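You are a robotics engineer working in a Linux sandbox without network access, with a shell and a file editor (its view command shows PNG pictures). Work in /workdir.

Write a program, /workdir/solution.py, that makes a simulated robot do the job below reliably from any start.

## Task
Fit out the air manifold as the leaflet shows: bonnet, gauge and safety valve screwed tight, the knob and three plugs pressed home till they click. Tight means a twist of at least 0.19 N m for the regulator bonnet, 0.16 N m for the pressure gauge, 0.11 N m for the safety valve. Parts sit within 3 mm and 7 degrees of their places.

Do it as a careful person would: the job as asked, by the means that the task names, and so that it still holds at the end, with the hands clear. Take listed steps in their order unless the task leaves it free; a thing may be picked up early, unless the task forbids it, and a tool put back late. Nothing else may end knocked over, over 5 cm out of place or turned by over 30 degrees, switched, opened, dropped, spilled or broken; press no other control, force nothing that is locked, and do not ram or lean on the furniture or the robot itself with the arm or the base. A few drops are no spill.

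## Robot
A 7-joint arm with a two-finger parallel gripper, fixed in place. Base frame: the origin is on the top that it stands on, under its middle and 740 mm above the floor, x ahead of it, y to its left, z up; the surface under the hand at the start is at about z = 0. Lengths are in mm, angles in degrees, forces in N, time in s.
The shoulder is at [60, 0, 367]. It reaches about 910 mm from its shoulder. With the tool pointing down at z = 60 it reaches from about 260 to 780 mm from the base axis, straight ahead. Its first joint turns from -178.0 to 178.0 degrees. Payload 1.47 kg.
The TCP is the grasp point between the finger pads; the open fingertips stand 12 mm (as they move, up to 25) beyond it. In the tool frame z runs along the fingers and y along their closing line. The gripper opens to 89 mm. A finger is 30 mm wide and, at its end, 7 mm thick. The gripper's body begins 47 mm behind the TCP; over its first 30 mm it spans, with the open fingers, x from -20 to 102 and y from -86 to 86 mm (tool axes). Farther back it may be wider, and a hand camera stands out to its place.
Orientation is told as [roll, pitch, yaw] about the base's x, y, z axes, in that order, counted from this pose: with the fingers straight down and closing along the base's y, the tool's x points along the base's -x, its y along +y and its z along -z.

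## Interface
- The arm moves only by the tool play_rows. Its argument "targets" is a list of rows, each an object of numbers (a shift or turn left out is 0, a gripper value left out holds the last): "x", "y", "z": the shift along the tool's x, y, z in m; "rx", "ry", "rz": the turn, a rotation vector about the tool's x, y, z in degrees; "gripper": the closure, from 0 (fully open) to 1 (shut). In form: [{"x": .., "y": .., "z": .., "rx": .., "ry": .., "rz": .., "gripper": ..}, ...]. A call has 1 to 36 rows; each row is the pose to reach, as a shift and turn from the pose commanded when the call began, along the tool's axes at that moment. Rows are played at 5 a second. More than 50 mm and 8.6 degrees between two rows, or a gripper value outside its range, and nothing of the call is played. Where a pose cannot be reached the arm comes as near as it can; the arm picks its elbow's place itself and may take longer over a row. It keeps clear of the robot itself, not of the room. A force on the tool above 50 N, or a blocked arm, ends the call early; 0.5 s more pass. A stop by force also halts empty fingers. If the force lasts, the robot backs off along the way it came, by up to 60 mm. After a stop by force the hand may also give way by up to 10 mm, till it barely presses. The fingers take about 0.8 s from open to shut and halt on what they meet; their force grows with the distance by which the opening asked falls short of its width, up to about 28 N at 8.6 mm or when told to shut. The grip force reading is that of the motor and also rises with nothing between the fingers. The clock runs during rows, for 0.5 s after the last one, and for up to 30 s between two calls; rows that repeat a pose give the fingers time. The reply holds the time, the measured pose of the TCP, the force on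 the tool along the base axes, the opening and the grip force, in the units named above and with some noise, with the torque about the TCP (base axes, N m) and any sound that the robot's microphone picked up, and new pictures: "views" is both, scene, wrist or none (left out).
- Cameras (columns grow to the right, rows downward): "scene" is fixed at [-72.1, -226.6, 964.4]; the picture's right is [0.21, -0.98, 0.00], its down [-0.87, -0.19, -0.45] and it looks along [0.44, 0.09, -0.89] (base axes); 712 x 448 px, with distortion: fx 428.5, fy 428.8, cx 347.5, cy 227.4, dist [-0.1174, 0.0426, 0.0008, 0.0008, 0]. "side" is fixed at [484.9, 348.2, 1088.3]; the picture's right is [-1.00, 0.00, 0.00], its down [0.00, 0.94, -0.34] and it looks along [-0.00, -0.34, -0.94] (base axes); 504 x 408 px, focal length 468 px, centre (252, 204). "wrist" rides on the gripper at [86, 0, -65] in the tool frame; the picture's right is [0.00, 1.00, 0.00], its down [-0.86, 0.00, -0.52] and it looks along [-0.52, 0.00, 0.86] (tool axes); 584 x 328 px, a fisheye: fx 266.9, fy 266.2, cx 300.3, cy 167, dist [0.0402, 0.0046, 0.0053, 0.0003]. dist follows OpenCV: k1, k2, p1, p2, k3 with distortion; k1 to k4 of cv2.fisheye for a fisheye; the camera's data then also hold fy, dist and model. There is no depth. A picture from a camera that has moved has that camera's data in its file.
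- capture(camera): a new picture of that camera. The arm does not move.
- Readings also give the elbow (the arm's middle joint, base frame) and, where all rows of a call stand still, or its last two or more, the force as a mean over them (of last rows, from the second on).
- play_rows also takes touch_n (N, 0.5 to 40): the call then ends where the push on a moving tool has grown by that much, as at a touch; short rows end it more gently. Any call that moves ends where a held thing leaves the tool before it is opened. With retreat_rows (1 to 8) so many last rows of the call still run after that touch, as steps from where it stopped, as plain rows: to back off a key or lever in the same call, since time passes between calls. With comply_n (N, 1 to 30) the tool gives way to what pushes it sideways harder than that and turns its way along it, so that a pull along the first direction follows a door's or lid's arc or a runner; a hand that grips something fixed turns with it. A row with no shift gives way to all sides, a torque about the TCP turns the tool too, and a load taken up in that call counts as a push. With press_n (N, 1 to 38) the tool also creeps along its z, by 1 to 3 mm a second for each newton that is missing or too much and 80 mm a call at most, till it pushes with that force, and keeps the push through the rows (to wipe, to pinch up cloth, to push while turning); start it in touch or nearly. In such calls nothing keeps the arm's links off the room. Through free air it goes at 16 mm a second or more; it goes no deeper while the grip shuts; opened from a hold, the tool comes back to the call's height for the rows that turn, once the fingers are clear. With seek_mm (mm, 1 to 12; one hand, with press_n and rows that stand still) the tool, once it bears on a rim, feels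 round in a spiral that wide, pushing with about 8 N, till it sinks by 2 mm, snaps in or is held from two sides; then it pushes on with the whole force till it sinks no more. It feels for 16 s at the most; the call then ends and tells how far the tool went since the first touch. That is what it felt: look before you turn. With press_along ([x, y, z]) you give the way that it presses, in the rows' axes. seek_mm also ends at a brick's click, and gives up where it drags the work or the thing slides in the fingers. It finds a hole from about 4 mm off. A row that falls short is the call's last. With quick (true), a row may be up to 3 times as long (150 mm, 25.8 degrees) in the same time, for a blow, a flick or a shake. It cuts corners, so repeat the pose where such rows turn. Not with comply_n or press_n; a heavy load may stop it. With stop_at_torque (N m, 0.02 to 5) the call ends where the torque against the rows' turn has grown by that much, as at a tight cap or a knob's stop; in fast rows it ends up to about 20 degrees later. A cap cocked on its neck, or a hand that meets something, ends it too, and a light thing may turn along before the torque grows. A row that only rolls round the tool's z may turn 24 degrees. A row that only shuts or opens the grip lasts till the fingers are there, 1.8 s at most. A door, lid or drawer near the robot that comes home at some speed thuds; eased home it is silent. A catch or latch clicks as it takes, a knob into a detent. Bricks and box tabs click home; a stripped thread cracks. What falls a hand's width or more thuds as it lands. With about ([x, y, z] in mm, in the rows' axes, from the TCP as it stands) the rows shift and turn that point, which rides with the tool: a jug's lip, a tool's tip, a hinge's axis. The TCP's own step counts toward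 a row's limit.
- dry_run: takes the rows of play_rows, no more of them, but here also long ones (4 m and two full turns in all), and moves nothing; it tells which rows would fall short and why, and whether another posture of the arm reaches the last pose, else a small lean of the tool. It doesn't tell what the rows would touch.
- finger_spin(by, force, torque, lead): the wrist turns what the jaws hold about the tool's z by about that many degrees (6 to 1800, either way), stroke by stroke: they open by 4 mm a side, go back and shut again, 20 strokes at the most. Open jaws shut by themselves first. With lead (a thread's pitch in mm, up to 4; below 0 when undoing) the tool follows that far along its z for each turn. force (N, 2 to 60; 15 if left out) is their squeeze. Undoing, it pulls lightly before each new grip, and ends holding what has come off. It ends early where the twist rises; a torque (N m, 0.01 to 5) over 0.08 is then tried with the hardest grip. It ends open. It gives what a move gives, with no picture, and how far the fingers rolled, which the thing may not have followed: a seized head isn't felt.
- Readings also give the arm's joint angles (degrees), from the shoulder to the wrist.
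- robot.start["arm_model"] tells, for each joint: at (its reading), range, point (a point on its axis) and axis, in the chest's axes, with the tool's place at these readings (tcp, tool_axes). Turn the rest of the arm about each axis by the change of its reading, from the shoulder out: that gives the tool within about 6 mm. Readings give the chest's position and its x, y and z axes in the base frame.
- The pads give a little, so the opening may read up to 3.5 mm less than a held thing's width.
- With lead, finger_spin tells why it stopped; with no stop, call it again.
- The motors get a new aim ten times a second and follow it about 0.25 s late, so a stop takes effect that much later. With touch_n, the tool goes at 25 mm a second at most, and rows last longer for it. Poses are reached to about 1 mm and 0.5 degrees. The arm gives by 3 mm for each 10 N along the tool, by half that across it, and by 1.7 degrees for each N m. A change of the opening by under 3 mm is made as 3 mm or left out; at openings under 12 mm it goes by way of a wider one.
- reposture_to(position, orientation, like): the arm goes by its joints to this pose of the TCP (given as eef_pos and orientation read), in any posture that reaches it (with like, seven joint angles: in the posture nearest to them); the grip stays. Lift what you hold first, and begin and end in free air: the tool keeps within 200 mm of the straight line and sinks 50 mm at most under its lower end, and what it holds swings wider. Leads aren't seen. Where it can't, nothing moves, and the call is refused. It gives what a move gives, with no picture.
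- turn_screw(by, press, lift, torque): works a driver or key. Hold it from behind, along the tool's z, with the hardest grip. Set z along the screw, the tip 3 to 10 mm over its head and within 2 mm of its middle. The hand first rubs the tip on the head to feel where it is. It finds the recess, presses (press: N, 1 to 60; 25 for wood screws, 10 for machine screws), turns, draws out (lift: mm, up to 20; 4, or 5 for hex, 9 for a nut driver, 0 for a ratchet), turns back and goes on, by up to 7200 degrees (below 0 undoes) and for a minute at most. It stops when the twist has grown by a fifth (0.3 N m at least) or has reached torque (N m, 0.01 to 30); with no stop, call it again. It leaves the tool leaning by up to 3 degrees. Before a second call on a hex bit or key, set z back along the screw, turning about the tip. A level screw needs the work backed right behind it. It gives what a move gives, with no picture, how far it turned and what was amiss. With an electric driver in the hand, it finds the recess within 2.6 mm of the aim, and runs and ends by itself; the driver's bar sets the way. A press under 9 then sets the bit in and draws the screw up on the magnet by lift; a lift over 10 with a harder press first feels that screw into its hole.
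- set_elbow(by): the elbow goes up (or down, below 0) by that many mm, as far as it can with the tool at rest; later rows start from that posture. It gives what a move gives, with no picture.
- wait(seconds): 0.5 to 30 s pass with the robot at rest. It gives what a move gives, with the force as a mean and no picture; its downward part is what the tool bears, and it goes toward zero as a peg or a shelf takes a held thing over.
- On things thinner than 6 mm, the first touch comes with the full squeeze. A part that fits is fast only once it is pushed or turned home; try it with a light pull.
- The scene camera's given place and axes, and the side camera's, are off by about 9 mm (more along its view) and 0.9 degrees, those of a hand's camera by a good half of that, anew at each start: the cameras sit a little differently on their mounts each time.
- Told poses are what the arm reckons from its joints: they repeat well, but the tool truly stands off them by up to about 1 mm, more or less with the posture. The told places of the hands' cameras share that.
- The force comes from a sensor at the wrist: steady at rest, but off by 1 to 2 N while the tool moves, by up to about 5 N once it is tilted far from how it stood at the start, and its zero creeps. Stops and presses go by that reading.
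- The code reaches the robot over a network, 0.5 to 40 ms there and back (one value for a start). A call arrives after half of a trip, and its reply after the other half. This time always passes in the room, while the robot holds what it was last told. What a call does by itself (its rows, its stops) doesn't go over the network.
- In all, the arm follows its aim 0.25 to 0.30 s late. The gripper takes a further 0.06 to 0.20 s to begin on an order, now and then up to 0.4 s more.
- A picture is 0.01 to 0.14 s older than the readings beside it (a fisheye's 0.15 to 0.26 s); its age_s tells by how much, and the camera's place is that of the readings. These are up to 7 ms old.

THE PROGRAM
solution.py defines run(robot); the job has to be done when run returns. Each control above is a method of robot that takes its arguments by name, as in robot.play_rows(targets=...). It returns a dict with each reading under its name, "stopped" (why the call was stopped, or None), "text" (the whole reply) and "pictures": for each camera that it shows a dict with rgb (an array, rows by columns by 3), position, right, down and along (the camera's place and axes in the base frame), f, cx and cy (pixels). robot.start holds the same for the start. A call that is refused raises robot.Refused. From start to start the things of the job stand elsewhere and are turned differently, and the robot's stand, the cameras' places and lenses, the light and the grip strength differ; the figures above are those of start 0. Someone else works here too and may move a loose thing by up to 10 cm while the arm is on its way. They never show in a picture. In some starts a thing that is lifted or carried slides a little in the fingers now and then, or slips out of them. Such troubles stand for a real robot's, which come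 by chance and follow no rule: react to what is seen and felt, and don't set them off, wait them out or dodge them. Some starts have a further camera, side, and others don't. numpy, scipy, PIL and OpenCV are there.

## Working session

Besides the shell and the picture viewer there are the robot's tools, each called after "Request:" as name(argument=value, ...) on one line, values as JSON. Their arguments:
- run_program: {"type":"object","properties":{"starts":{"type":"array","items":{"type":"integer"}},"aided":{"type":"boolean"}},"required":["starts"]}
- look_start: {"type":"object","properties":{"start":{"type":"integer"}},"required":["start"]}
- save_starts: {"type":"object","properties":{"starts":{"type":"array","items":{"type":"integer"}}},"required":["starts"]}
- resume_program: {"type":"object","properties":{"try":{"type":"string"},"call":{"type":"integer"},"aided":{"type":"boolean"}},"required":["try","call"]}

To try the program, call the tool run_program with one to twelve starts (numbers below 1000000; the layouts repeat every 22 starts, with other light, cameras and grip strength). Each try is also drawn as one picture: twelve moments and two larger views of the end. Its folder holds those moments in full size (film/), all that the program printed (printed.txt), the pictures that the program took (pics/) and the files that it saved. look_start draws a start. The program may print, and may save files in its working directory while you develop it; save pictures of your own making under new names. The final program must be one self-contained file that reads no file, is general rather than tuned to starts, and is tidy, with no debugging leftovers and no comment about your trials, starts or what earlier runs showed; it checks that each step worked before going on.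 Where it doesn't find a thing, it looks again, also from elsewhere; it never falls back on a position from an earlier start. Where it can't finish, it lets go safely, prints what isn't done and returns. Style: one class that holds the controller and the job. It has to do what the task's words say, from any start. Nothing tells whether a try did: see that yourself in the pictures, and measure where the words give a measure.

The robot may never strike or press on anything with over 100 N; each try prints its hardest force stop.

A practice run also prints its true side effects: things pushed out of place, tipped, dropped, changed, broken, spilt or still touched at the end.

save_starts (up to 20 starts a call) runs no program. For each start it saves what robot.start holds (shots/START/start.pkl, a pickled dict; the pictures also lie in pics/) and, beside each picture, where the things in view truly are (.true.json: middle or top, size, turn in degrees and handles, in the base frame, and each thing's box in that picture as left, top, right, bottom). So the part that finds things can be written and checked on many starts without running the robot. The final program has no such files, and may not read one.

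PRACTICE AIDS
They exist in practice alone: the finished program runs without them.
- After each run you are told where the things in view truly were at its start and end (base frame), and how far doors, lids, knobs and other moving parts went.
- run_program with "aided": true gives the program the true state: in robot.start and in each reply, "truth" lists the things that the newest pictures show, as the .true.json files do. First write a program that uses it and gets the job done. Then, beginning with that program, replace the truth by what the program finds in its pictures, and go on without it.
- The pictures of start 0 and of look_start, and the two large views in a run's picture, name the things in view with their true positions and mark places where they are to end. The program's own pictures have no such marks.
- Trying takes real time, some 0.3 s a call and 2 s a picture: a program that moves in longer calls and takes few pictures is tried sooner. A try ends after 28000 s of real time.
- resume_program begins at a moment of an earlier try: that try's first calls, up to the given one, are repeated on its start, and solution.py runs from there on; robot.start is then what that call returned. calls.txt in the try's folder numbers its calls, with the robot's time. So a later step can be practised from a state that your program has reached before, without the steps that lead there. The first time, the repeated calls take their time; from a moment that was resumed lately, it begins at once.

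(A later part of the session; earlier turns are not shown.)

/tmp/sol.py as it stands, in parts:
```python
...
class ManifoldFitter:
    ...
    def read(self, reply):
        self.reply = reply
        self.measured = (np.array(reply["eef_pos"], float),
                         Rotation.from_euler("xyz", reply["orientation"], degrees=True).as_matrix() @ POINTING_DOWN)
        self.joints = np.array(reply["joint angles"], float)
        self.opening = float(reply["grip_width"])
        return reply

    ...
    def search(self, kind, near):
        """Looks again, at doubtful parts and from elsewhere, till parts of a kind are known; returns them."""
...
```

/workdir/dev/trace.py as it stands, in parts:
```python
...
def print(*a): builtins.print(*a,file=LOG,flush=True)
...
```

```bash
cd /workdir && cat src/d_motion.py
```

```text
class ManifoldFitter:
    """Controls the arm and fits out the manifold. A step that fails raises RuntimeError."""

    def __init__(self, robot):
        self.robot = robot
        self.read(robot.start)
        self.position, self.axes = self.measured
        picture = robot.start["pictures"]["wrist"]
        camera = self.picture_axes(picture)
        self.told_mount = camera.T @ (picture["position"] - self.position), self.axes.T @ camera
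        self.mount_error = np.zeros(6)
        self.origin = self.yaw = None
        self.side = None
        self.leaflet, self.bounds, self.blocks, self.loose, self.fitted = [], [], [], [], []
        self.done = 0
        self.hold = self.way_out = self.way_back = None
        self.views, self.bad_grips, self.bumps = [], [], []

    # ------------------------------------------------------------------------------ moving

    def read(self, reply):
        self.reply = reply
        self.measured = (np.array(reply["eef_pos"], float),
                         Rotation.from_euler("xyz", reply["orientation"], degrees=True).as_matrix() @ POINTING_DOWN)
        self.joints = np.array(reply["joint angles"], float)
        self.opening = float(reply["grip_width"])
        return reply

    def rows_to(self, poses):
        rows = []
        for position, axes in poses:
            values = np.r_[self.axes.T @ (position - self.position) / 1000, turn_vector(self.axes.T @ axes)]
            rows.append(dict(zip(("x", "y", "z", "rx", "ry", "rz"), values.tolist())))
        return rows

    def play(self, poses, opening=None, **options):
        """Plays one row for each pose and tells why it stopped."""
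        rows = self.rows_to(poses)
        if opening is not None:
            rows[0]["gripper"] = closure(opening)
        return self.send(rows, *poses[-1], **options)

    def send(self, rows, position, axes, **options):
        """Plays rows that end at this pose, keeps track of the commanded pose and tells why it stopped."""
        try:
            stopped = self.read(self.robot.play_rows(targets=rows, **options))["stopped"] or ""
        except self.robot.Refused as refusal:
            raise RuntimeError(refusal) from refusal
        if "on the row's line" in stopped:
            way = unit(position - self.position)
            self.position, self.axes = self.position + way * (way @ (self.measured[0] - self.position)), axes
        elif stopped:
            self.position, self.axes = self.measured
        elif np.linalg.norm(self.measured[0] - position) > 15 or "out of reach" in self.reply["text"] \
                or "would meet" in self.reply["text"]:
            self.position, self.axes = self.measured
            raise RuntimeError("the arm fell short")
        else:
            self.position, self.axes = position, axes
        return stopped

    def line_to(self, position, axes, step):
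        swing = turn_vector(self.axes.T @ axes)
        count = int(np.ceil(max(1, np.linalg.norm(position - self.position) / step, np.linalg.norm(swing) / 8)))
        return [(self.position + (position - self.position) * part,
                 self.axes @ Rotation.from_rotvec(swing * part, degrees=True).as_matrix())
                for part in np.arange(1, count + 1) / count]

    def move(self, position, axes=None, step=30, opening=None):
        """Goes in a straight line through free air."""
        poses = self.line_to(position, self.axes if axes is None else axes, step)
        for first in range(0, len(poses), 36):
            stopped = self.play(poses[first:first + 36], opening)
            if stopped:
                raise RuntimeError(stopped)

    def feel(self, position, force, step=5):
        """Goes slowly in a straight line and tells whether it touched something on the way."""
        stopped = self.play(self.line_to(position, self.axes, step)[:36], touch_n=force)
        if stopped and "as much as was asked" not in stopped:
            raise RuntimeError(stopped)
        return bool(stopped)

    def grip(self, opening):
        self.play([(self.position, self.axes)], opening)

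    def solids(self, but=None):
        """Everything known to stand on the bench; all below the leaflet's top till that is found."""
        if not self.leaflet:
            return STAND + [box([0, 0, 0], [4000, 4000, 2 * LEAFLET_HEIGHT])]
        parts = [solid for part in self.loose + self.fitted if part is not but for solid in part_solids(part)]
        return STAND + self.manifold_solids() + self.leaflet + self.bounds + self.blocks + self.bumps + parts

    def manifold_solids(self):
        axes = turn(UP, self.yaw)
        return [box(self.at(BODY_MIDDLE, 0, BODY_TOP / 2), [BODY_LENGTH, BODY_WIDTH, BODY_TOP], axes),
                box(self.at(BODY_MIDDLE, 0, 5), [BODY_LENGTH + 44, 22, 10], axes)] + \
            [rod(self.at(x, 0, 0), self.at(x, 0, z), radius) for x, z, radius in RIMS[[0, 4, 5, 6]]]

    def at(self, x, y, z):
        """A point given in the manifold's frame."""
        return self.origin + turn(UP, self.yaw) @ np.array([x, y, z], float)

    def free_air(self, joints, solids):
        """The least room round the arm, the hand and what it holds in this posture."""
        position, axes, _ = forward(joints)
        points = hand_points(round(self.opening), 10)[0]
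        if self.hold:
            points = np.vstack([points] + [shape[::2] for shape, _ in part_shapes(self.hold.held)])
        points = position + points @ axes.T
        return min(points[:, 2].min(), clearance(points, solids).min(), arm_gap(joints, points, solids))

    def route_to(self, goal):
        """Postures, from the present one to the goal, between which the joints can turn in step."""
        solids, start = self.solids(), self.joints
        ends = [(end, self.free_air(end, solids) - 3) for end in (start, goal)]

        @functools.lru_cache(maxsize=None)
        def clear(a, b, room=22, widening=0.33):
            line = np.linspace(a, b, int(np.abs(np.subtract(b, a)).max() / 2.5) + 3)[1:]
            return all(self.free_air(joints, solids)
                       >= min([room] + [gap + widening * np.abs(joints - end).max() for end, gap in ends])
                       for joints in itertools.chain(line[::5], line))

        def escapes(joints):
            position, axes, _ = forward(joints)
            lifted = [other for way in (UP, -axes[:, 2]) for length in (60, 150)
                      for other in postures(position + way * length, axes) if np.abs(other - joints).max() < 60]
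            hubs = [np.array([bearing(position), lean, 0, bend, 0, 180 - lean - bend, joints[6]])
                    for lean, bend in ((-5, 105), (-35, 120))]
            return [[]] + [[other] for other in lifted] \
                + [[joints + share * (hub - joints)] for hub in hubs for share in (0.3, 0.6, 1)] \
                + [[other, hub] for other in lifted[:1] + lifted[-1:] for hub in hubs]

        routes = [[start, *out, *back[::-1], goal] for out, back in itertools.product(escapes(start), escapes(goal))]
        for route in sorted(routes, key=lambda route: (np.abs(np.diff(route, axis=0))[:, :6].max(1) + 15).sum()):
            legs = [(tuple(a), tuple(b)) for a, b in zip(route, route[1:])]
            if all(clear(*leg) for leg in [legs[0], legs[-1], *legs]):
                return route
        return random_route(start, goal, lambda a, b: clear(tuple(a), tuple(b), 17, 0.12))

    def travel(self, route):
        """Follows a route of postures."""
        for a, b in zip(route, route[1:]):
            legs = int(np.ceil(np.abs((b - a) / [60, 60, 60, 60, 100, 100, 120]).max()))
            for joints in np.linspace(a, b, max(legs, 1) + 1)[1:]:
                self.reposture(joints)

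    def reposture(self, joints, halvings=2):
        """Goes to a posture; where that is refused, in shorter legs and at last in a straight line."""
        position, axes, _ = forward(joints)
        orientation = Rotation.from_matrix(axes @ POINTING_DOWN).as_euler("xyz", degrees=True)
        try:
            reply = self.robot.reposture_to(position=position.tolist(), orientation=orientation.tolist(),
                                            like=joints.tolist())
        except self.robot.Refused:
            if np.abs(joints - self.joints).max() < 20 or not halvings:
                return self.move(position, axes)
            self.reposture((self.joints + joints) / 2, halvings - 1)
            return self.reposture(joints, halvings - 1)
        self.position, self.axes = position, axes
        if self.read(reply)["stopped"]:
            self.position, self.axes = self.measured
            raise RuntimeError(reply["stopped"])

    def effort(self, joints):
        """How far and how awkward a posture is, in degrees."""
        return np.abs((joints - self.joints) * [1, 1, 0, 1, 1, 1, 0.7]).max() + self.strain(joints)

    @staticmethod
    def strain(joints):
        return max(0, abs(joints[4]) - 90) + 2 * max(0, 15 - abs(joints[5])) + 2 * max(0, abs(joints[6]) - 155) \
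            + 2 * max(0, 30 - joints[3]) + 2 * max(0, joints[3] - 165) + 20 * (joints[5] < 0) + 0.4 * abs(joints[2])

    # ------------------------------------------------------------------------------ looking

    @staticmethod
    def picture_axes(picture):
        return Rotation.from_matrix(np.column_stack([picture[key] for key in ("right", "down", "along")])).as_matrix()

    def aim(self, view, mount_error):
        """Sets a hand camera's view to where the camera truly was."""
        view.origin = view.told[0] + view.told[1] @ mount_error[:3]
        view.axes = view.told[1] @ cv2.Rodrigues(np.radians(mount_error[3:]))[0]

    def make_view(self, picture, on_hand):
        axes = self.picture_axes(picture)
        view = Record(rgb=np.asarray(picture["rgb"]), origin=np.array(picture["position"], float), axes=axes,
                      focal=np.array([picture["f"], picture.get("fy", picture["f"])]),
                      centre=np.array([picture["cx"], picture["cy"]]), dist=picture.get("dist", np.zeros(5)),
                      fisheye=picture.get("model") == "fisheye",
                      tool=self.measured, joints=self.joints, opening=self.opening)
        if on_hand:
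            view.told = self.measured[0] + axes @ self.told_mount[0], axes
            self.aim(view, self.mount_error)
        view.hidden = hidden_pixels(view, 4 if self.mount_error.any() or not on_hand else 22)
        view.paints = paints(view)
        return view

    def snap(self):
        """Takes a picture with the hand camera once the arm is at rest."""
        self.read(self.robot.wait(seconds=0.5))
        view = self.make_view(self.robot.capture(camera="wrist")["pictures"]["wrist"], True)
        if not self.blocks:
            self.views.append(view)
        return view

    def look(self, target, distance, lean=0, towards=None, spin=None, half_turns=True):
        """A view of a point, leaning about so far towards one bearing and spun to another; None if there is no way."""
        solids, options = self.solids(), []
        screens = STAND + [COLUMN] + self.leaflet + [solid for part in self.fitted for solid in part_solids(part)]
        offset, mount = self.told_mount[0] + self.mount_error[:3], self.told_mount[1]
        wished, period = turn(heading((towards or 0) - 90), lean) @ -UP, 180 if half_turns else 360
        leans = [(0, 0), *itertools.product((15, 30, 45), range(0, 360, 45))]
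        for (tilt, way), roll, extra in itertools.product(leans, range(0, 360, 30), (0, 60, 130)):
            ahead = turn(heading(way - 90), tilt) @ -UP
            down = unit(heading(roll + (spin or 0)) - ahead * (ahead @ heading(roll + (spin or 0))))
            camera = np.column_stack([np.cross(down, ahead), down, ahead])
            cost = 5 * np.degrees(np.arccos(min(1, ahead @ wished))) + 2 * extra \
                + (0 if spin is None else 3 * min(roll % period, -roll % period))
            options.append((cost, target - ahead * (distance + extra) - camera @ offset, camera @ mount.T, ahead))
        options.sort(key=lambda option: option[0])
        found = []
        for cost, position, axes, ahead in options:
            if found and cost > min(found, key=lambda entry: entry[0])[0]:
                break
            line = target - ahead * np.linspace(40, distance, 12)[:, None]
            for joints in postures(position, axes):
                if self.free_air(joints, solids) > 20 and clearance(line, screens).min() > 5:
                    found.append((cost + self.effort(joints), joints))
        for _, joints in sorted(found, key=lambda entry: entry[0])[:6]:
            route = self.route_to(joints)
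            if route:
                with contextlib.suppress(RuntimeError):
                    self.travel(route)
                    return self.snap()
        return None

    def find_manifold(self):
        """Finds the blue body from above, and which of its ends has the brass boss."""
        views = [self.make_view(picture, name == "wrist") for name, picture in self.robot.start["pictures"].items()]
        grid = level_grid([350, 0], 650, 6.0, BODY_TOP)
        evidence = np.sum([sample(view.paints["blue"], project(view, grid)).clip(-0.3, 1) for view in views], 0)
        first = find_slab(evidence.clip(-1, 1), grid, BODY_LENGTH, BODY_WIDTH)[1:]
        self.move(self.position + UP * max(10, LEAFLET_HEIGHT + 70 - self.position[2]), opening=FULL_OPENING)
        for middle, yaw in [first] + [(450 * heading(way), way + 90) for way in (0, 45, -45, 90, -90)]:
            for _ in range(3):
                view = self.look(middle, 430, spin=yaw + 90)
                if not view:
                    break
                grid = level_grid(middle, 330, 3.0, BODY_TOP - 6)
                evidence = sample(view.paints["blue"], project(view, grid))
                score, seen, yaw = find_slab(evidence, grid, BODY_LENGTH, BODY_WIDTH)
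                if score < 0.25:
                    break
                settled, middle = np.linalg.norm(seen - middle) < 90, seen
                boss, likeness = find_boss(view, middle, yaw)
                if settled and score > 0.5 and likeness > 1.2:
                    self.origin, self.yaw = boss, yaw + 180 * ((boss - middle) @ heading(yaw) > 0)
                    return
        raise RuntimeError("the manifold was not found")

    def adjust(self, marks, softness):
        """Fits the camera's mounting and the manifold's place to marks; returns their median miss."""
        def misses(values):
            points = rim_points(values[6:9], values[9])
            terms = [values[:3] / 7, values[3:6] / 0.5, values[8:9] * 3]
            for view, pixels, normals, seen in marks:
                self.aim(view, values[:6])
                terms.append(((project(view, points) - pixels) * normals).sum(-1)[seen] / softness)
            return np.concatenate(terms)

        def loss(squares):
            soft = np.array([np.log1p(squares), 1 / (1 + squares), -1 / (1 + squares) ** 2]) * 0.2
            soft[:, :7] = [squares[:7], np.ones(7), np.zeros(7)]
            return soft

        result = least_squares(misses, np.r_[self.mount_error, self.origin, self.yaw], loss=loss)
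        self.mount_error, self.origin, self.yaw = result.x[:6], result.x[6:9], result.x[9]
        for view in self.views:
            self.aim(view, self.mount_error)
        return np.median(np.abs(result.fun[7:])) * softness

    def calibrate_on(self, views):
        """Calibrates on these views of the manifold; returns the rims' median miss in pixels."""
        marks = []
        for view in views:
            pixels = match_rims(view, project(view, rim_points(self.origin, self.yaw)), 24)
            marks.append((view, *snap_rims(view, pixels, 2.5)))
            self.adjust(marks, 1.5)
        for reach in (4, 2.5, 1.5, 1.5):
            points = rim_points(self.origin, self.yaw)
            miss = self.adjust([(view, *snap_rims(view, project(view, points), reach)) for view in views], reach / 4)
        for view in self.views:
            view.hidden = hidden_pixels(view, 4)
        return miss

    def calibrate(self):
        """Looks at the manifold from several sides to learn its place and the camera's mounting."""
        views = []
        for distance in (215, 250):
            for x, lean, towards, spin in [(122, 0, 0, 90), (122, 0, 0, -90), (215, 15, 0, 0), (215, 30, 90, -90),
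                                           (122, 30, -90, 90), (30, 30, 180, 180), (30, 0, 0, 30)]:
                views.append(self.look(self.at(x, 0, 45), distance, lean, self.yaw + towards, self.yaw + spin, False))
            views = list(filter(None, views))
            if len(views) > 3 and self.calibrate_on(views) < 0.5:
                return
        raise RuntimeError("the hand camera could not be calibrated")
```

```bash
cd /workdir && python3 - <<'E'
import glob,re,collections
for f in sorted(glob.glob('runs/0[234]*/log.txt')):
    L=open(f).read().split('\n'); out=[]
    for l in L:
        m=re.search(r'touch_top\(<(\w+) .*-> (-?[\d.]+)',l)
        if m: out.append(f'{m[1][:3]}{float(m[2]):+.1f}')
        m=re.search(r'#\d+-\d+ t\d+ (screw|press)\(',l)
        if m: out.append(m[1][0].upper())
    if len(out)>20: print(f[5:-8].replace('_start',':'),' '.join(out))
E
```

```text
025:55 pop+0.7 pis+0.4 spr+0.3 sea+0.3 bon+4.9 S bon+0.4 kno+1.3 P gau+6.1 S gau+1.0 val+6.1 S val+0.6 plu+5.1 P plu+4.5 P plu+4.9 P
026:44 pop+0.4 pis+0.3 pis+0.3 spr+0.3 sea+0.1 bon+4.9 S bon+0.3 kno+1.5 P gau+6.1 S gau+0.7 val+6.1 S val+0.7 plu+4.9 P plu+4.8 P plu+4.4 P
026:45 pop-6.2 pop+0.3 pis+0.2 spr-0.1 sea+0.2 bon+4.8 S bon+0.4 kno+1.4 P gau+5.9 S gau+0.5 val+6.0 S val+0.6 plu+5.1 P plu+4.9 P plu+5.0 P
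026:47 pop-0.0 pis-0.0 spr-0.3 sea-0.1 bon+4.6 S bon-0.1 kno+1.0 P gau+5.7 S gau+0.4 val+5.6 S val+0.3 plu+3.8 P plu+4.7 P plu+4.5 P
026:48 pop+0.4 pis+0.6 spr+0.4 sea+0.4 bon+5.0 S bon+0.3 kno+1.6 P gau+6.1 S gau+0.9 val+6.2 S val+1.0 plu+5.1 P P plu+3.8 P plu+5.0 P P plu+3.8 P plu+4.9 P plu+0.3 P
026:49 pop+0.7 pis+0.6 spr+0.6 sea+0.8 bon+5.2 S bon+0.8 kno+1.8 P gau+6.5 S gau+0.9 val+6.3 S val+0.8 plu+5.3 P plu+5.0 P plu+5.0 P
026:51 pop+0.4 pis+0.5 spr+0.2 spr+0.3 sea+0.5 bon-5.6 sea+0.2 bon+4.8 S bon+0.4 kno+1.4 P gau+6.2 S gau+0.6 val+6.1 S val+0.8 plu+4.7 P plu+4.8 P plu+4.9 P
026:52 pop+0.1 pis+0.5 spr+0.2 spr+0.1 sea+0.2 bon+4.8 S bon+0.3 kno+1.5 P gau+6.0 S gau+0.7 val+5.9 S val+0.6 plu+5.3 P plu+4.8 P plu+4.9 P
026:53 pop+0.4 pis+0.3 spr+0.3 sea+0.4 bon+5.1 S bon+0.3 kno+1.4 P gau+6.0 S gau+0.7 val+6.1 S val+0.6 plu+4.9 P plu+4.7 P plu+4.5 P
026:54 pop-0.6 pis-0.7 spr-0.8 sea-0.8 bon+3.8 S bon-0.6 kno+0.4 P gau+5.3 S gau-0.3 val+5.2 S val+0.1 plu+4.0 P plu+4.3 P plu+4.1 P
028:46 pop-0.4 pis-0.5 spr-0.6 sea-0.6 bon+4.2 S bon-0.5 kno+0.5 P gau+5.2 S gau-0.1 val+5.3 S val+0.1 plu+4.2 P plu+4.3 P plu+4.1 P
028:56 pop+0.7 pis+0.7 spr+0.7 sea+0.6 bon+5.2 S bon+0.6 kno+1.6 P gau+6.2 S gau+1.1 val+6.2 S val+0.8 plu+5.0 P plu+5.2 plu+0.3 P plu+5.2 P
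028:58 pop+0.4 pis+0.3 spr+0.2 sea+0.2 bon+5.0 S bon+0.6 kno+1.6 P gau+6.1 S gau+0.9 val+6.0 S val+0.8 plu+4.9 P P plu+4.9 P plu+5.0 P
028:59 pop+0.5 pis+0.4 spr+0.2 sea+0.3 bon+4.8 S bon+0.4 kno+1.4 P gau+6.2 S gau+0.9 val+6.2 S val+0.7 plu+5.0 P plu+5.1 P plu+5.0 P
028:60 pop+0.7 pis+0.5 spr+0.5 sea+0.7 bon+5.0 S bon+0.8 kno+1.9 P gau+6.3 S gau+1.0 val+6.1 S val+0.9 plu+5.4 P plu+5.3 P plu+5.0 P
028:61 pop+0.4 pis+0.5 spr+0.2 sea+0.3 sea+0.6 bon+5.1 S bon+0.4 kno+1.6 P gau+6.1 S gau+0.9 val+6.3 S val+0.9 plu+5.1 P plu+5.2 P plu+4.6 P
028:62 pop-0.5 pis-0.5 spr-0.8 sea-0.7 bon+4.0 S bon-0.7 kno+0.4 P gau+5.3 S gau+0.0 val+5.4 S val-0.2 plu+4.5 P plu+4.0 P plu+4.2 P
028:63 pop+0.5 pis+0.5 spr+0.5 sea+0.8 bon-5.6 sea+0.6 bon+5.2 S bon+0.7 kno+1.7 P gau+6.3 S gau+1.0 val+6.3 S val+0.9 plu+5.1 P plu+4.8 P plu+4.9 P
028:64 pop+0.3 pis+0.5 pis+0.3 spr+0.1 sea+0.6 bon+5.0 S bon+0.6 kno+1.6 P gau+6.0 S gau+0.7 val+5.8 S val+0.7 plu+4.8 P plu+4.8 P plu+4.7 P
033:57 pop+0.2 pis-6.2 pop+0.2 pis+0.4 spr-6.0 pis+0.3 spr+0.3 spr+0.2 sea+0.4 bon+4.9 S bon+0.4 kno+1.3 P gau-5.9 gau+5.8 S gau+0.6 val+5.9 S val+0.4 plu+4.8 P plu+4.4 P plu-6.0 plu+4.9 P
033:65 pop-0.0 pis-0.0 spr-0.2 spr-0.2 sea-5.8 spr-0.0 spr-0.1 spr-0.0 sea-0.0 bon+4.5 S bon+0.1 kno+1.0 P gau+5.6 S gau+0.3 val+5.7 S val+0.4 plu+4.7 P plu-5.7 plu+4.2 P plu-5.8 plu+4.5 P
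033:66 pop-0.8 pis-0.7 spr-0.9 sea-0.9 bon+3.6 S bon-0.7 kno-6.0 kno-0.0 P gau+5.1 S gau-0.3 val-5.6 val+5.0 S val-0.2 plu+3.9 P plu+4.4 P plu-5.7 plu+4.3 P
033:67 pop+0.4 pis+0.8 spr+0.6 sea+0.7 bon+5.1 S bon+0.8 kno-5.3 kno+1.9 P gau-5.9 gau+6.4 S gau+1.1 val-6.4 val+6.3 S val+1.0 plu-5.4 plu+5.2 P plu-6.1 plu+5.3 P plu+5.3 P
033:68 pop-0.0 pis-6.5 pop-0.1 pop-0.0 pis-0.2 spr-0.0 sea+0.1 bon+4.4 S bon+0.1 kno+1.0 P gau+5.7 S gau+0.3 val+5.7 S val+0.4 plu+4.5 P plu-6.1 plu+4.8 P plu+4.6 P
033:72 pop+0.1 pis-6.9 pop+0.0 pis+0.3 spr+0.0 sea+0.1 bon+4.5 S bon+0.2 kno+1.1 P gau+5.7 S gau+0.3 val+5.7 S val+0.5 plu+4.9 P plu-6.1 plu+4.8 P plu+4.7 P
033:73 pop+0.3 pis+0.4 pis+0.5 spr+0.2 sea-5.9 spr+0.3 spr+0.4 spr+0.3 sea+0.2 bon+5.0 S bon+0.6 kno-6.1 kno+1.7 P gau+6.4 S gau+0.7 val-5.7 val+6.1 S val+0.9 plu+5.2 P plu+5.1 P plu+5.3 P
033:74 pop+0.1 pis+0.0 spr-6.0 pis-0.1 spr+0.1 sea+0.1 bon+4.6 S bon+0.0 kno+1.2 P gau+5.7 S gau+0.7 val+5.8 S val+0.5 plu+4.7 P plu-6.2 plu+4.4 P plu+4.7 P
034:76 pop+0.4 pis+0.2 spr+0.3 spr+0.4 sea+0.3 bon+4.7 S bon+0.5 kno+1.5 P gau-5.9 gau+6.1 S gau+0.6 val+5.9 S val+0.6 plu-5.6 plu+5.2 P plu+5.1 P plu+4.7 P
034:77 pop-5.3 pop+0.4 pis-6.3 pop+0.5 pis+0.3 spr+0.2 sea-6.0 spr+0.2 sea+0.4 bon+4.8 S bon+0.4 kno-5.6 kno+1.6 P gau+6.1 S gau+0.9 val+6.0 S val+0.6 plu+4.6 P plu+4.8 P plu+5.2 P
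034:78 pop+0.2 pis+0.2 spr+0.2 sea+0.3 sea+0.5 bon+4.7 S bon+0.2 kno+1.4 P gau+6.0 S gau+0.5 val+6.0 S val+0.6 plu+4.7 P plu+4.9 P plu+4.8 P
034:80 pop+0.7 pis-6.0 pop+0.6 pop+0.9 pis+0.8 spr+0.8 sea-5.7 spr+0.9 spr+0.6 sea+0.8 bon+5.3 S bon+1.1 kno+1.9 P gau+6.4 S gau+1.2 val-6.2 val+6.3 S val+1.1 plu+5.4 P plu+5.5 P plu+4.7 P
034:81 pop+0.5 pis+0.7 spr+0.5 sea+0.7 bon+5.2 S bon+0.6 kno+1.9 P gau+6.3 S gau+1.1 val+6.2 S val+0.9 plu+5.2 P plu+5.2 P plu+5.2 P
034:82 pop+0.5 pis+0.5 spr+0.1 sea+0.1 bon+4.8 S bon+0.2 kno-6.0 kno+1.6 P gau+6.0 S gau+0.6 val+6.0 S val+0.3 plu+4.3 P plu+4.5 P plu+4.8 P
034:83 pop-0.2 pis+0.0 spr-5.9 pis-0.1 spr-0.2 sea-5.6 spr-0.2 sea-0.3 bon+4.5 S bon+0.1 kno+1.2 P gau-6.3 gau+5.9 S gau+0.3 val+5.8 S val+0.3 plu-6.2 plu+4.7 P plu-6.4 plu+4.9 P plu+4.8 P
034:84 pop+1.1 pis+0.8 spr-5.6 pis+0.9 spr+0.7 spr+0.8 spr+0.8 sea+1.0 bon+5.4 S bon+1.0 kno+2.0 P gau+6.5 S gau+1.1 val+6.2 S val+1.0 plu-6.1 plu+5.3 P plu-6.2 plu+5.5 P plu+5.2 P
034:85 pop+0.1 pis+0.2 pis+0.5 spr+0.3 sea+0.4 sea+0.5 bon+4.8 S bon+0.6 kno+1.4 P gau-5.7 gau+5.9 S gau+0.5 val+5.9 S val+0.6 plu+4.9 P plu+4.7 P plu+5.2 P
034:86 pop+0.0 pis-0.3 pis+0.0 spr-0.5 sea-0.3 bon+4.4 S bon+0.1 kno-6.4 kno+1.0 P gau+5.8 S gau+0.3 val+6.0 S val+0.4 plu+5.0 P plu+5.0 P plu+5.1 P
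034:91 pop+0.3 pop+0.2 pis+0.2 spr-0.1 sea+0.2 bon+4.7 S bon+0.4 kno+1.4 P gau-6.2 gau+5.8 S gau+0.5 val+5.8 S val+0.4 plu-6.1 plu+4.6 P plu+5.0 P plu+4.7 P
034:93 pop+0.2 pis+0.3 pis+0.2 spr+0.3 spr+0.1 spr+0.2 spr+0.0 spr+0.2 sea+0.1 bon-5.8 sea+0.2 bon+4.7 S bon+0.4 kno-6.0 kno+1.4 P gau+5.9 S gau+0.7 val-6.2 val-6.1 val-6.4 val-6.1
042:1002 pop+0.2 pis-0.0 spr-0.0 spr-0.0 sea-0.0 bon+4.5 S bon-0.1 kno+1.1 P gau+5.7 S gau+0.6 val+6.1 S val+0.5 plu+5.0 P plu+5.2 P plu+5.1 P
042:1006 pop+0.6 pis+0.6 spr+0.6 sea+0.8 bon+5.2 S bon+0.7 kno+1.6 P gau+6.2 S gau+0.9 val+6.2 S val+0.9 plu+4.8 P plu+5.0 P plu+5.0 P
042:1007 pop+0.6 pis+0.6 spr+0.4 sea+0.8 bon+5.2 S bon+0.4 kno+1.6 P gau+6.2 S gau+0.7 val+6.3 S val+0.9 plu+5.2 P plu+4.8 P plu+5.2 P
042:1009 pop+0.7 pis+0.6 spr+0.4 spr+0.6 sea+0.6 bon+5.2 S bon+0.7 kno+1.7 P gau+6.3 S gau+1.0 val+6.4 S val+1.0 plu+5.1 P plu+5.7 P plu+5.4 P
042:1011 pop+0.4 pis+0.4 spr+0.4 sea+0.3 bon+4.8 S bon+0.5 kno+1.5 P gau+5.9 S gau+0.6 val+6.0 S val+0.8 plu+5.0 P plu+4.9 P plu+4.6 P
```

```bash
cd /workdir && for r in 044_start1026 043_start1013 043_start1014; do echo $r; tail -n 135 runs/$r/calls.txt | awk '{d=$2-p; p=$2; printf "%s:%.1f%s ", $1,d,substr($4,1,1)}'; echo; done; grep -h "^P15" runs/0[34]*/log.txt | grep "P31" | cut -c1-200
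```

```text
044_start1026
749:1120.5c 750:2.2r 751:1.0w 752:0.0c 753:3.6r 754:2.0r 755:1.1p 756:1.0w 757:0.0c 758:1.1p 759:2.3p 760:1.5p 761:1.3p 762:1.7p 763:2.3r 764:2.2r 765:0.9r 766:2.4p 767:2.2p 768:1.1p 769:2.3p 770:1.5p 771:1.7p 772:1.2p 773:1.7r 774:1.7r 775:2.2p 776:1.4p 777:1.0p 778:1.3p 779:2.0p 780:1.9p 781:2.9p 782:1.3p 783:1.2p 784:1.3p 785:2.0r 786:1.0w 787:0.0c 788:3.1r 789:1.0w 790:0.0c 791:3.2r 792:2.5r 793:2.4r 794:1.4p 795:1.0w 796:0.0c 797:1.0p 798:2.4p 799:1.5p 800:1.1p 801:1.9p 802:2.5r 803:2.4r 804:0.9r 805:2.4p 806:1.4p 807:1.0p 808:2.7p 809:1.0p 810:1.7p 811:1.2p 812:2.7r 813:2.1p 814:1.5p 815:1.0p 816:1.4p 817:1.9p 818:1.3p 819:1.6p 820:1.0p 821:1.5p 822:1.7r 823:1.5r 824:1.0w 825:0.0c 826:2.3r 827:1.0w 828:0.0c 829:3.5r 830:1.1p 831:1.0w 832:0.0c 833:1.0p 834:2.4p 835:1.5p 836:1.1p 837:1.7p 838:2.2r 839:1.5r 840:1.8r 841:2.8p 842:2.2p 843:1.0p 844:1.0p 845:2.0p 846:1.9r 847:1.0w 848:0.0c 849:2.6r 850:1.0w 851:0.0c 852:2.5p 853:2.4r 854:0.9p 855:1.0w 856:0.0c 857:1.2p 858:2.5p 859:1.6p 860:1.1p 861:1.9p 862:2.0r 863:2.0r 864:1.2r 865:2.3p 866:2.2p 867:1.0p 868:2.2p 869:1.2p 870:1.5p 871:1.1p 872:1.6r 873:1.1r 874:2.1p 875:1.5p 876:1.0p 877:1.3p 878:1.9p 879:1.4p 880:1.7p 881:1.0p 882:1.5p 883:0.9p 
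043_start1013
612:940.0w 613:0.0c 614:2.3r 615:1.8r 616:1.0w 617:0.0c 618:3.7r 619:1.9r 620:1.3p 621:1.1w 622:0.0c 623:1.0p 624:2.4p 625:1.5p 626:1.2p 627:1.7p 628:2.7r 629:2.5r 630:1.0r 631:2.4p 632:1.7p 633:1.0p 634:2.8p 635:1.1p 636:1.6p 637:1.2p 638:2.1r 639:1.0r 640:2.2p 641:1.5p 642:1.0p 643:1.3p 644:2.0p 645:1.3p 646:1.9p 647:1.0p 648:1.5p 649:1.7r 650:1.0w 651:0.0c 652:2.6r 653:1.0w 654:0.0c 655:2.8r 656:2.6r 657:2.6r 658:1.3p 659:1.1w 660:0.0c 661:1.0p 662:2.4p 663:1.5p 664:1.2p 665:1.7p 666:2.3r 667:2.2r 668:2.4p 669:2.1p 670:1.1p 671:2.2p 672:1.2p 673:1.5p 674:1.2p 675:2.7r 676:2.2p 677:1.6p 678:1.0p 679:1.3p 680:2.0p 681:1.3p 682:1.9p 683:1.0p 684:1.5p 685:1.9r 686:1.7r 687:1.2r 688:1.0w 689:0.0c 690:1.5r 691:1.8r 692:1.0w 693:0.0c 694:6.4r 695:1.1p 696:1.1w 697:0.0c 698:1.0p 699:2.4p 700:1.5p 701:1.2p 702:1.7p 703:2.5r 704:2.2r 705:1.1r 706:2.8p 707:2.2p 708:1.0p 709:1.1p 710:2.0p 711:1.6r 712:1.1w 713:0.0c 714:2.5r 715:1.0w 716:0.0c 717:2.7p 718:1.9r 719:1.2p 720:1.0w 721:0.0c 722:1.1p 723:2.3p 724:1.5p 725:1.2p 726:1.7p 727:2.7r 728:2.3r 729:1.1r 730:2.4p 731:1.7p 732:1.1p 733:2.7p 734:0.9p 735:1.6p 736:1.2p 737:2.5r 738:2.1p 739:1.6p 740:1.0p 741:1.3p 742:1.2p 743:1.9p 744:0.9p 745:1.5p 746:0.9p 
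043_start1014
660:991.8w 661:1.0w 662:0.8p 663:1.0w 664:1.0w 665:1.0w 666:0.8p 667:1.0w 668:1.0w 669:1.0w 670:0.8p 671:1.0w 672:1.0w 673:1.0w 674:0.8p 675:1.0w 676:1.0w 677:1.0w 678:1.2p 679:2.0p 680:1.2p 681:1.2r 682:2.9p 683:2.0p 684:1.0p 685:1.4p 686:1.2r 687:1.0w 688:0.0c 689:3.1r 690:1.0r 691:1.0w 692:0.0c 693:2.6r 694:2.1r 695:2.3r 696:1.8r 697:1.2p 698:1.0w 699:0.0c 700:1.0p 701:2.4p 702:1.6p 703:1.1p 704:1.9p 705:1.0r 706:2.3r 707:2.1r 708:2.4p 709:2.1p 710:1.0p 711:2.3p 712:1.1p 713:1.6p 714:1.4p 715:3.0r 716:2.2p 717:1.4p 718:1.0p 719:1.4p 720:1.1p 721:2.0p 722:1.0p 723:1.4p 724:2.3r 725:1.0w 726:0.0c 727:3.3r 728:1.0w 729:0.0c 730:4.3r 731:2.7r 732:2.7r 733:1.2p 734:1.0w 735:0.0c 736:1.1p 737:2.4p 738:1.5p 739:1.2p 740:1.9p 741:1.5r 742:2.1r 743:2.0r 744:2.4p 745:2.0p 746:1.1p 747:2.2p 748:1.0p 749:1.5p 750:1.2p 751:2.2r 752:2.1p 753:1.4p 754:0.9p 755:1.3p 756:2.0p 757:1.4p 758:2.0p 759:1.0p 760:1.3p 761:1.6r 762:1.0w 763:0.0c 764:3.4r 765:1.1w 766:0.0c 767:4.0r 768:1.2p 769:1.0w 770:0.0c 771:1.0p 772:2.4p 773:1.6p 774:1.1p 775:1.9p 776:2.1r 777:2.0r 778:2.4p 779:2.1p 780:1.1p 781:2.2p 782:1.5p 783:1.7p 784:1.2p 785:2.1r 786:2.2p 787:1.3p 788:1.0p 789:1.3p 790:1.2p 791:2.0p 792:1.0p 793:1.3p 794:1.0p 
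P15[-3.3, -1.6, 14.8] P26[-7.8, -3.6, 26.0] P31[-9.9, -4.5, 30.9] P37[-12.8, -5.7, 37.7]    #1223 play_rows None ['heard: snap'] [0.1, 0.9, 0.4]
P15[-3.3, -2.0, 14.5] P26[-7.3, -4.1, 25.5] P31[-8.7, -5.2, 31.2]    #975 play_rows None ['heard: snap'] [-8.7, -5.2, 31.2]
P15[-3.4, -1.8, 15.3] P26[-7.1, -4.4, 26.1] P31[-9.4, -5.9, 31.6]    #853 play_rows None ['heard: snap'] [-9.4, -5.9, 31.6]
```

```bash
cd /workdir && ls runs/044_start1032/pics | grep png | sed 's/_.*//' | sort -n | tail -14 | tr '\n' ' '; python3 - <<'E'
import glob,os,cv2,numpy as np
F=sorted(glob.glob('/workdir/runs/044_start1032/pics/*wrist.png'),key=lambda p:int(os.path.basename(p).split('_')[0]))[-4:]
cv2.imwrite('/tmp/o.png',np.vstack([np.hstack([cv2.imread(f) for f in F[i:i+2]]) for i in (0,2)]))
E
```

```text
1003 1007 1011 1015 1019 1023 1028 1031 1035 1038 1042 1045 1048 1052 
```

View /tmp/o.png

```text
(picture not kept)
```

```bash
cd /workdir && cat src/f_plan.py src/cc_grips.py
```

```text
    # ------------------------------------------------------------------------------ planning

    def approach(self, grip, middle, axes, solids, lift=None):
        """How the hand can come to hold a part here and leave again, straight up if lift is given."""
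        position = middle - axes @ grip.held.middle
        here = postures(position, axes)
        if not here:
            return None
        rooms, ample = [], 2.5 if lift else 6
        for slack in (14, 9, 5):
            points, on_finger = closing_points(grip.width, slack)
            points, margins = position + points @ axes.T, np.where(on_finger, 0, 5) + bool(lift)
            if (points[:, 2] - 1.6 * margins).min() < 1:
                return None
            gap = (clearance(points, solids, 12) - margins).min()
            rooms.append((min(gap, slack / 2, ample), slack, points, margins))
            if gap > min(slack / 2 - 2, ample) or gap < -slack / 2:
                break
        room, slack, points, margins = max(rooms, key=lambda entry: entry[0])
        if room < 1.2:
            return None
        carried = position + np.vstack([shape for shape, _ in part_shapes(grip.held)]) @ axes.T
        snug = clearance(carried, solids, 2).min() - 0.7
        in_hole = lift or snug < -4
        for way in [UP] if in_hole else [UP, unit(UP - axes[:, 2]), -axes[:, 2]]:
            length = lift or 60
            if any((clearance(points + way * part * length, solids, 9) - margins).min() < min(room, 3) - 0.3
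                   or (not in_hole and clearance(carried + way * part * length, solids, 2).min() < snug)
                   for part in (0.15, 0.35, 0.65, 1)):
                continue
            options = [(self.strain(joints) + self.strain(low) + 0.1 * self.effort(joints), joints, low)
                       for joints in postures(position + way * length, axes) for low in here
                       if np.abs(joints - low).max() < 35]
            for cost, joints, low in sorted(options, key=lambda option: option[0]):
                if min(arm_gap(low, points[::7], solids), arm_gap(joints, points[::7] + way * length, solids)) > 8:
                    return Record(position=position, axes=axes, way=way * length, joints=joints,
                                  opening=grip.width + slack, cost=cost + 8 * (ample - room))
        return None

    def free_spots(self, part, solids):
        """A few spots, within easy reach, where there is room to set a part down."""
        spots = np.array([self.at(x, self.side * y, 0) for x in range(-330, 460, 20) for y in range(-230, 200, 20)])
        room = np.minimum(clearance(spots + 15 * UP, solids, 150), clearance(spots + 80 * UP, solids, 150))
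        costs = np.abs(np.linalg.norm(spots, axis=1) - 470) / 6 + np.linalg.norm(spots - part.middle, axis=1) / 40 \
            + (150 - room) / 3 + np.where(room < 45, np.inf, 0)
        chosen = []
        while len(chosen) < 4 and np.isfinite(costs.min()):
            chosen.append((spots[costs.argmin()], costs.min()))
            costs[np.linalg.norm(spots - chosen[-1][0], axis=1) < 70] = np.inf
        return chosen

    def fit_for_standing(self, part, solids):
        """Whether a lying part can be taken with a grip that lets it be stood up."""
        axes = tool_axes(bearing(part.axis) + 180, 50)
        start, end, radius, _ = SECTIONS[part.kind][HOLDS[part.kind][0]]
        spot = pad_spot(-axes[2], min(part.middle[2] - 3, 7), 2 * radius)
        grip = Record(held=part_at(part.kind, spot, axes.T @ part.axis), width=2 * radius)
        reach = self.approach(grip, along(part, end), axes, solids)
        return reach is not None and reach.cost < 50

    def drop_for(self, grip, goal, solids):
        """The best way to bring a held part to one of a goal's spots."""
        options, squat = [], SECTIONS[grip.held.kind][0][2] > 12
        longest_fall = 14 if abs(goal.rise) < 45 else 6 * squat
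        for pitched in pitches_for(grip, goal.rise):
            points = goal.spots[0][0] + (closing_points(grip.width, 9)[0] - grip.held.middle) @ pitched.T
            fall = max(0, 1.3 - points[:, 2].min())
            if fall > longest_fall or (goal.core and clearance(points, goal.core, 3).min() < 2.2):
                continue
            for (middle, cost), spin in itertools.product(goal.spots, range(0, 360, 15 if goal.lift else 30)):
                middle, cost = middle + fall * UP, cost + 5 * fall
                axes = turn(UP, spin) @ pitched
                options += [(cost + self.strain(joints) + 0.1 * self.effort(joints), middle, axes)
                            for joints in sorted(postures(middle - axes @ grip.held.middle, axes), key=self.strain)[:1]]
        found = []
        for cost, middle, axes in sorted(options, key=lambda option: option[0])[:40]:
            drop = self.approach(grip, middle, axes, solids, goal.lift)
            placed = part_at(grip.held.kind, middle, axes @ grip.held.axis)
            if drop and (abs(goal.rise) > 45 or self.fit_for_standing(placed, solids)):
                drop.part, drop.final, drop.cost = placed, goal.lift is not None, drop.cost + cost
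                found.append(drop)
                if len(found) > 3:
                    break
        return min(found, key=lambda drop: drop.cost, default=None)

    def goals_for(self, part, place, solids):
        """Where a part may go, best first: into its place if given, or on the bench upright, lying or inverted."""
        goals, spots = [], self.free_spots(part, solids)
        if place is not None:
            entered = FEET[part.kind][1]
            core = [rod(place, place + BODY_TOP * UP, BODY_WIDTH / 2)] + \
                [solid for solid in solids if solid[6] and np.linalg.norm((solid[:3] - place)[:2]) < 3]
            goals.append(Record(rise=90, spots=[(place + UP * (entered + length_of(part.kind) / 2), 0)], core=core,
                                lift=max(50, max(solid[2] + solid[5] for solid in core) - entered + 25),
                                slant=62 if part.kind in SLENDER else 0))
        lying = min(0, min(RESTS[part.kind], key=abs))
        for rise in [90] * (part.kind not in SLENDER) + [lying] + [-90] * int(part.axis[2] < -0.9):
            if spots:
                goals.append(Record(rise=rise, lift=None, slant=180, core=None,
                                    spots=[(resting(part.kind, spot, 0, rise).middle, cost) for spot, cost in spots]))
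        return goals

    def plan(self, part, place, patience):
        """A grip for a part, the way to take it, and the way to put it in its place or down again."""
        solids, floor = self.solids(but=part), self.floor_under(part) * (abs(part.axis[2]) < 0.9)
        grips = [*grips_across(part, floor), *grips_lengthwise(part, floor)]
        for grip, (middle, axes) in itertools.product(grips, self.bad_grips):
            if np.linalg.norm(part.middle - middle) < 10:
                grip.cost += 35 * (np.trace(axes.T @ grip.axes) > 2.92)
                grip.cost += 25 * (abs(axes[:, 1] @ grip.axes[:, 1]) > 0.95)
        grips.sort(key=lambda grip: grip.cost)
        picks, best = {}, (np.inf, None)
        for rank, goal in enumerate(self.goals_for(part, place, solids)):
            drops = {}
            for index, grip in enumerate(grips):
                key = (grip.width, *np.round(np.r_[grip.held.middle, 50 * grip.held.axis]))
                if grip.cost + rank * patience > best[0] - 15:
                    break
                if abs(grip.slant or 0) > goal.slant or not pitches_for(grip, goal.rise) or not drops.get(key, True):
                    continue
                if index not in picks:
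                    picks[index] = self.approach(grip, part.middle, grip.axes, solids)
                if picks[index] and key not in drops:
                    drops[key] = clear_of_hand(grip) and self.drop_for(grip, goal, solids)
                if picks[index] and drops[key]:
                    cost = rank * patience + grip.cost + picks[index].cost + drops[key].cost
                    best = min(best, (cost, (grip, picks[index], drops[key])), key=lambda entry: entry[0])
                    if sum(map(bool, drops.values())) > 11:
                        break
        if not best[1]:
            raise RuntimeError(f"no grip fits the {part.kind}")
        return best[1]

    def upright_postures(self, position, lift, opening, solids):
        """The hand pointing down so far above a position, turned in steps: (joints, room round the hand down there)."""
        points = hand_points(round(opening))[0]
        options = [joints for yaw in (0, 120, 240) for joints in postures(position + lift * UP, tool_axes(yaw))
                   if arm_gap(joints, position[None], solids) > 20]
        if not options:
            raise RuntimeError("the manifold is out of reach")
        arm = min(options, key=lambda joints: self.strain(np.r_[joints[:6], 0]))[:6]
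        turned = [np.r_[arm, last] for last in range(-165, 166, 5)]
        hands = [position + points @ forward(joints)[1].T for joints in turned]
        return [(joints, min(clearance(hand, solids, 15).min(), arm_gap(joints, hand[::7] + lift * UP, solids)))
                for joints, hand in zip(turned, hands)]


# ---------------------------------------------------------------------------------- grips

def pad_spot(down, bite, width, share=0.5):
    """A point part way along the pad's level section so far above its lowest corner, in the tool frame."""
    across, deep = unit([abs(down[0]) + 1e-9, down[2]])
    reach = share * min(30, bite / across)
    return np.array([np.copysign(15 - reach, down[0]), 0, fingertip(width) - (bite - reach * across) / deep])


def contact_length(held, start, end, width):
    """How much of a stretch of a held part's axis lies well between the pads."""
    x, _, z = along(held, np.arange(start + 0.25, end, 0.5)[:, None]).T
    return 0.5 * np.count_nonzero((np.abs(x) < 14.3) & (z < fingertip(width) - 0.7) & (z > fingertip(width) - 34))


def grips_across(part, floor):
    """Ways to hold a part by its sides: the tool's axes, the part in the tool frame, and a cost."""
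    side = unit(np.cross(part.axis, UP)) if abs(part.axis[2]) < 0.9999 else EY
    frame = np.column_stack([np.cross(side, -part.axis), side, -part.axis])
    balance = (bulk_of(part) - along(part, 0)) @ part.axis
    for spin, slant in itertools.product(range(0, 360, 15), range(-170, 181, 10)):
        axes = frame @ turn(UP, spin) @ turn(EY, slant)
        down, axis = -axes[2], axes.T @ part.axis
        if down[2] < 0.45:
            continue
        for start, end, radius, _ in (SECTIONS[part.kind][index] for index in HOLDS[part.kind]):
            for height in np.arange(start - 10, end + 11, 2 if end - start < 30 else 3):
                room = along(part, height)[2] - floor - 1.6 - abs(down[1]) * (radius + 11)
                bite = min(7 + 4 * np.hypot(*part.axis[:2]), np.floor(2 * room / np.hypot(down[0], down[2])) / 2)
                if bite < 3:
                    continue
                spot = pad_spot(down, bite, 2 * radius, 0.75 if part.axis[2] < -0.9 else 0.5)
                held = part_at(part.kind, spot + axis * (length_of(part.kind) / 2 - height), axis)
                contact = contact_length(held, start, end, 2 * radius)
                if contact >= 4:
                    cost = 0.3 * np.degrees(np.arccos(min(1, down[2]))) + 40 * abs(down[1]) + 3 * max(0, 6 - bite) \
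                        + 7 * max(0, min(10, 0.75 * (end - start)) - contact) + 0.5 * max(0, 20 - contact) \
                        + 2 * max(0, 3 - room + bite) * abs(part.axis[2]) + 0.1 * (end - height) \
                        + 0.5 * np.linalg.norm(np.cross(part.axis, UP)) * abs(height - balance)
                    yield Record(axes=axes, held=held, width=2 * radius, slant=slant, cost=cost)


def grips_lengthwise(part, floor):
    """Ways to hold a lying part by its ends, for one that lies too close beside something."""
    if abs(part.axis[2]) > 0.6 or length_of(part.kind) > FULL_OPENING - 20:
        return
    outline = np.vstack([shape for shape, _ in part_shapes(part)]) - part.middle
    for side, skew, pitch in itertools.product((90, -90), range(-35, 36, 7), (0, 20, -20, 40)):
        axes = tool_axes(bearing(part.axis) + side + skew, pitch)
        low, high = outline[np.argmin(outline @ axes[:, 1])], outline[np.argmax(outline @ axes[:, 1])]
        width = np.ceil((high - low) @ axes[:, 1])
        spot = pad_spot(-axes[2], min(part.middle[2] - floor - 2, 11), width) - (low + high) @ axes[:, 1] / 2 * EY
        for shift in range(-10, 11, 2) if pitch == 0 else [0]:
            held = part_at(part.kind, spot + shift * EX, axes.T @ part.axis)
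            ends = max(abs(along(held, end)[0]) for end in (0, length_of(part.kind)))
            if ends < 14.5:
                cost = 35 + 0.5 * (abs(pitch) + abs(skew)) + ends
                yield Record(axes=axes, held=held, width=width, slant=None, cost=cost)


def clear_of_hand(grip):
    """Whether a held part touches the hand nowhere but at the pads."""
    points, on_finger = closing_points(grip.width, 10)
    return (clearance(points, part_solids(grip.held)) > np.where(on_finger, -0.05, 4)).all()


def pitches_for(grip, rise):
    """The tool's axes, short of a turn about the vertical, that give a held part this rise."""
    if grip.slant is None:
        return [grip.axes] if abs(rise) < 45 else []
    pitches = {grip.slant + side * (90 - rise) for side in (1, -1)}
    return [tool_axes(0, pitch) for pitch in pitches if abs(pitch) < 63]
```

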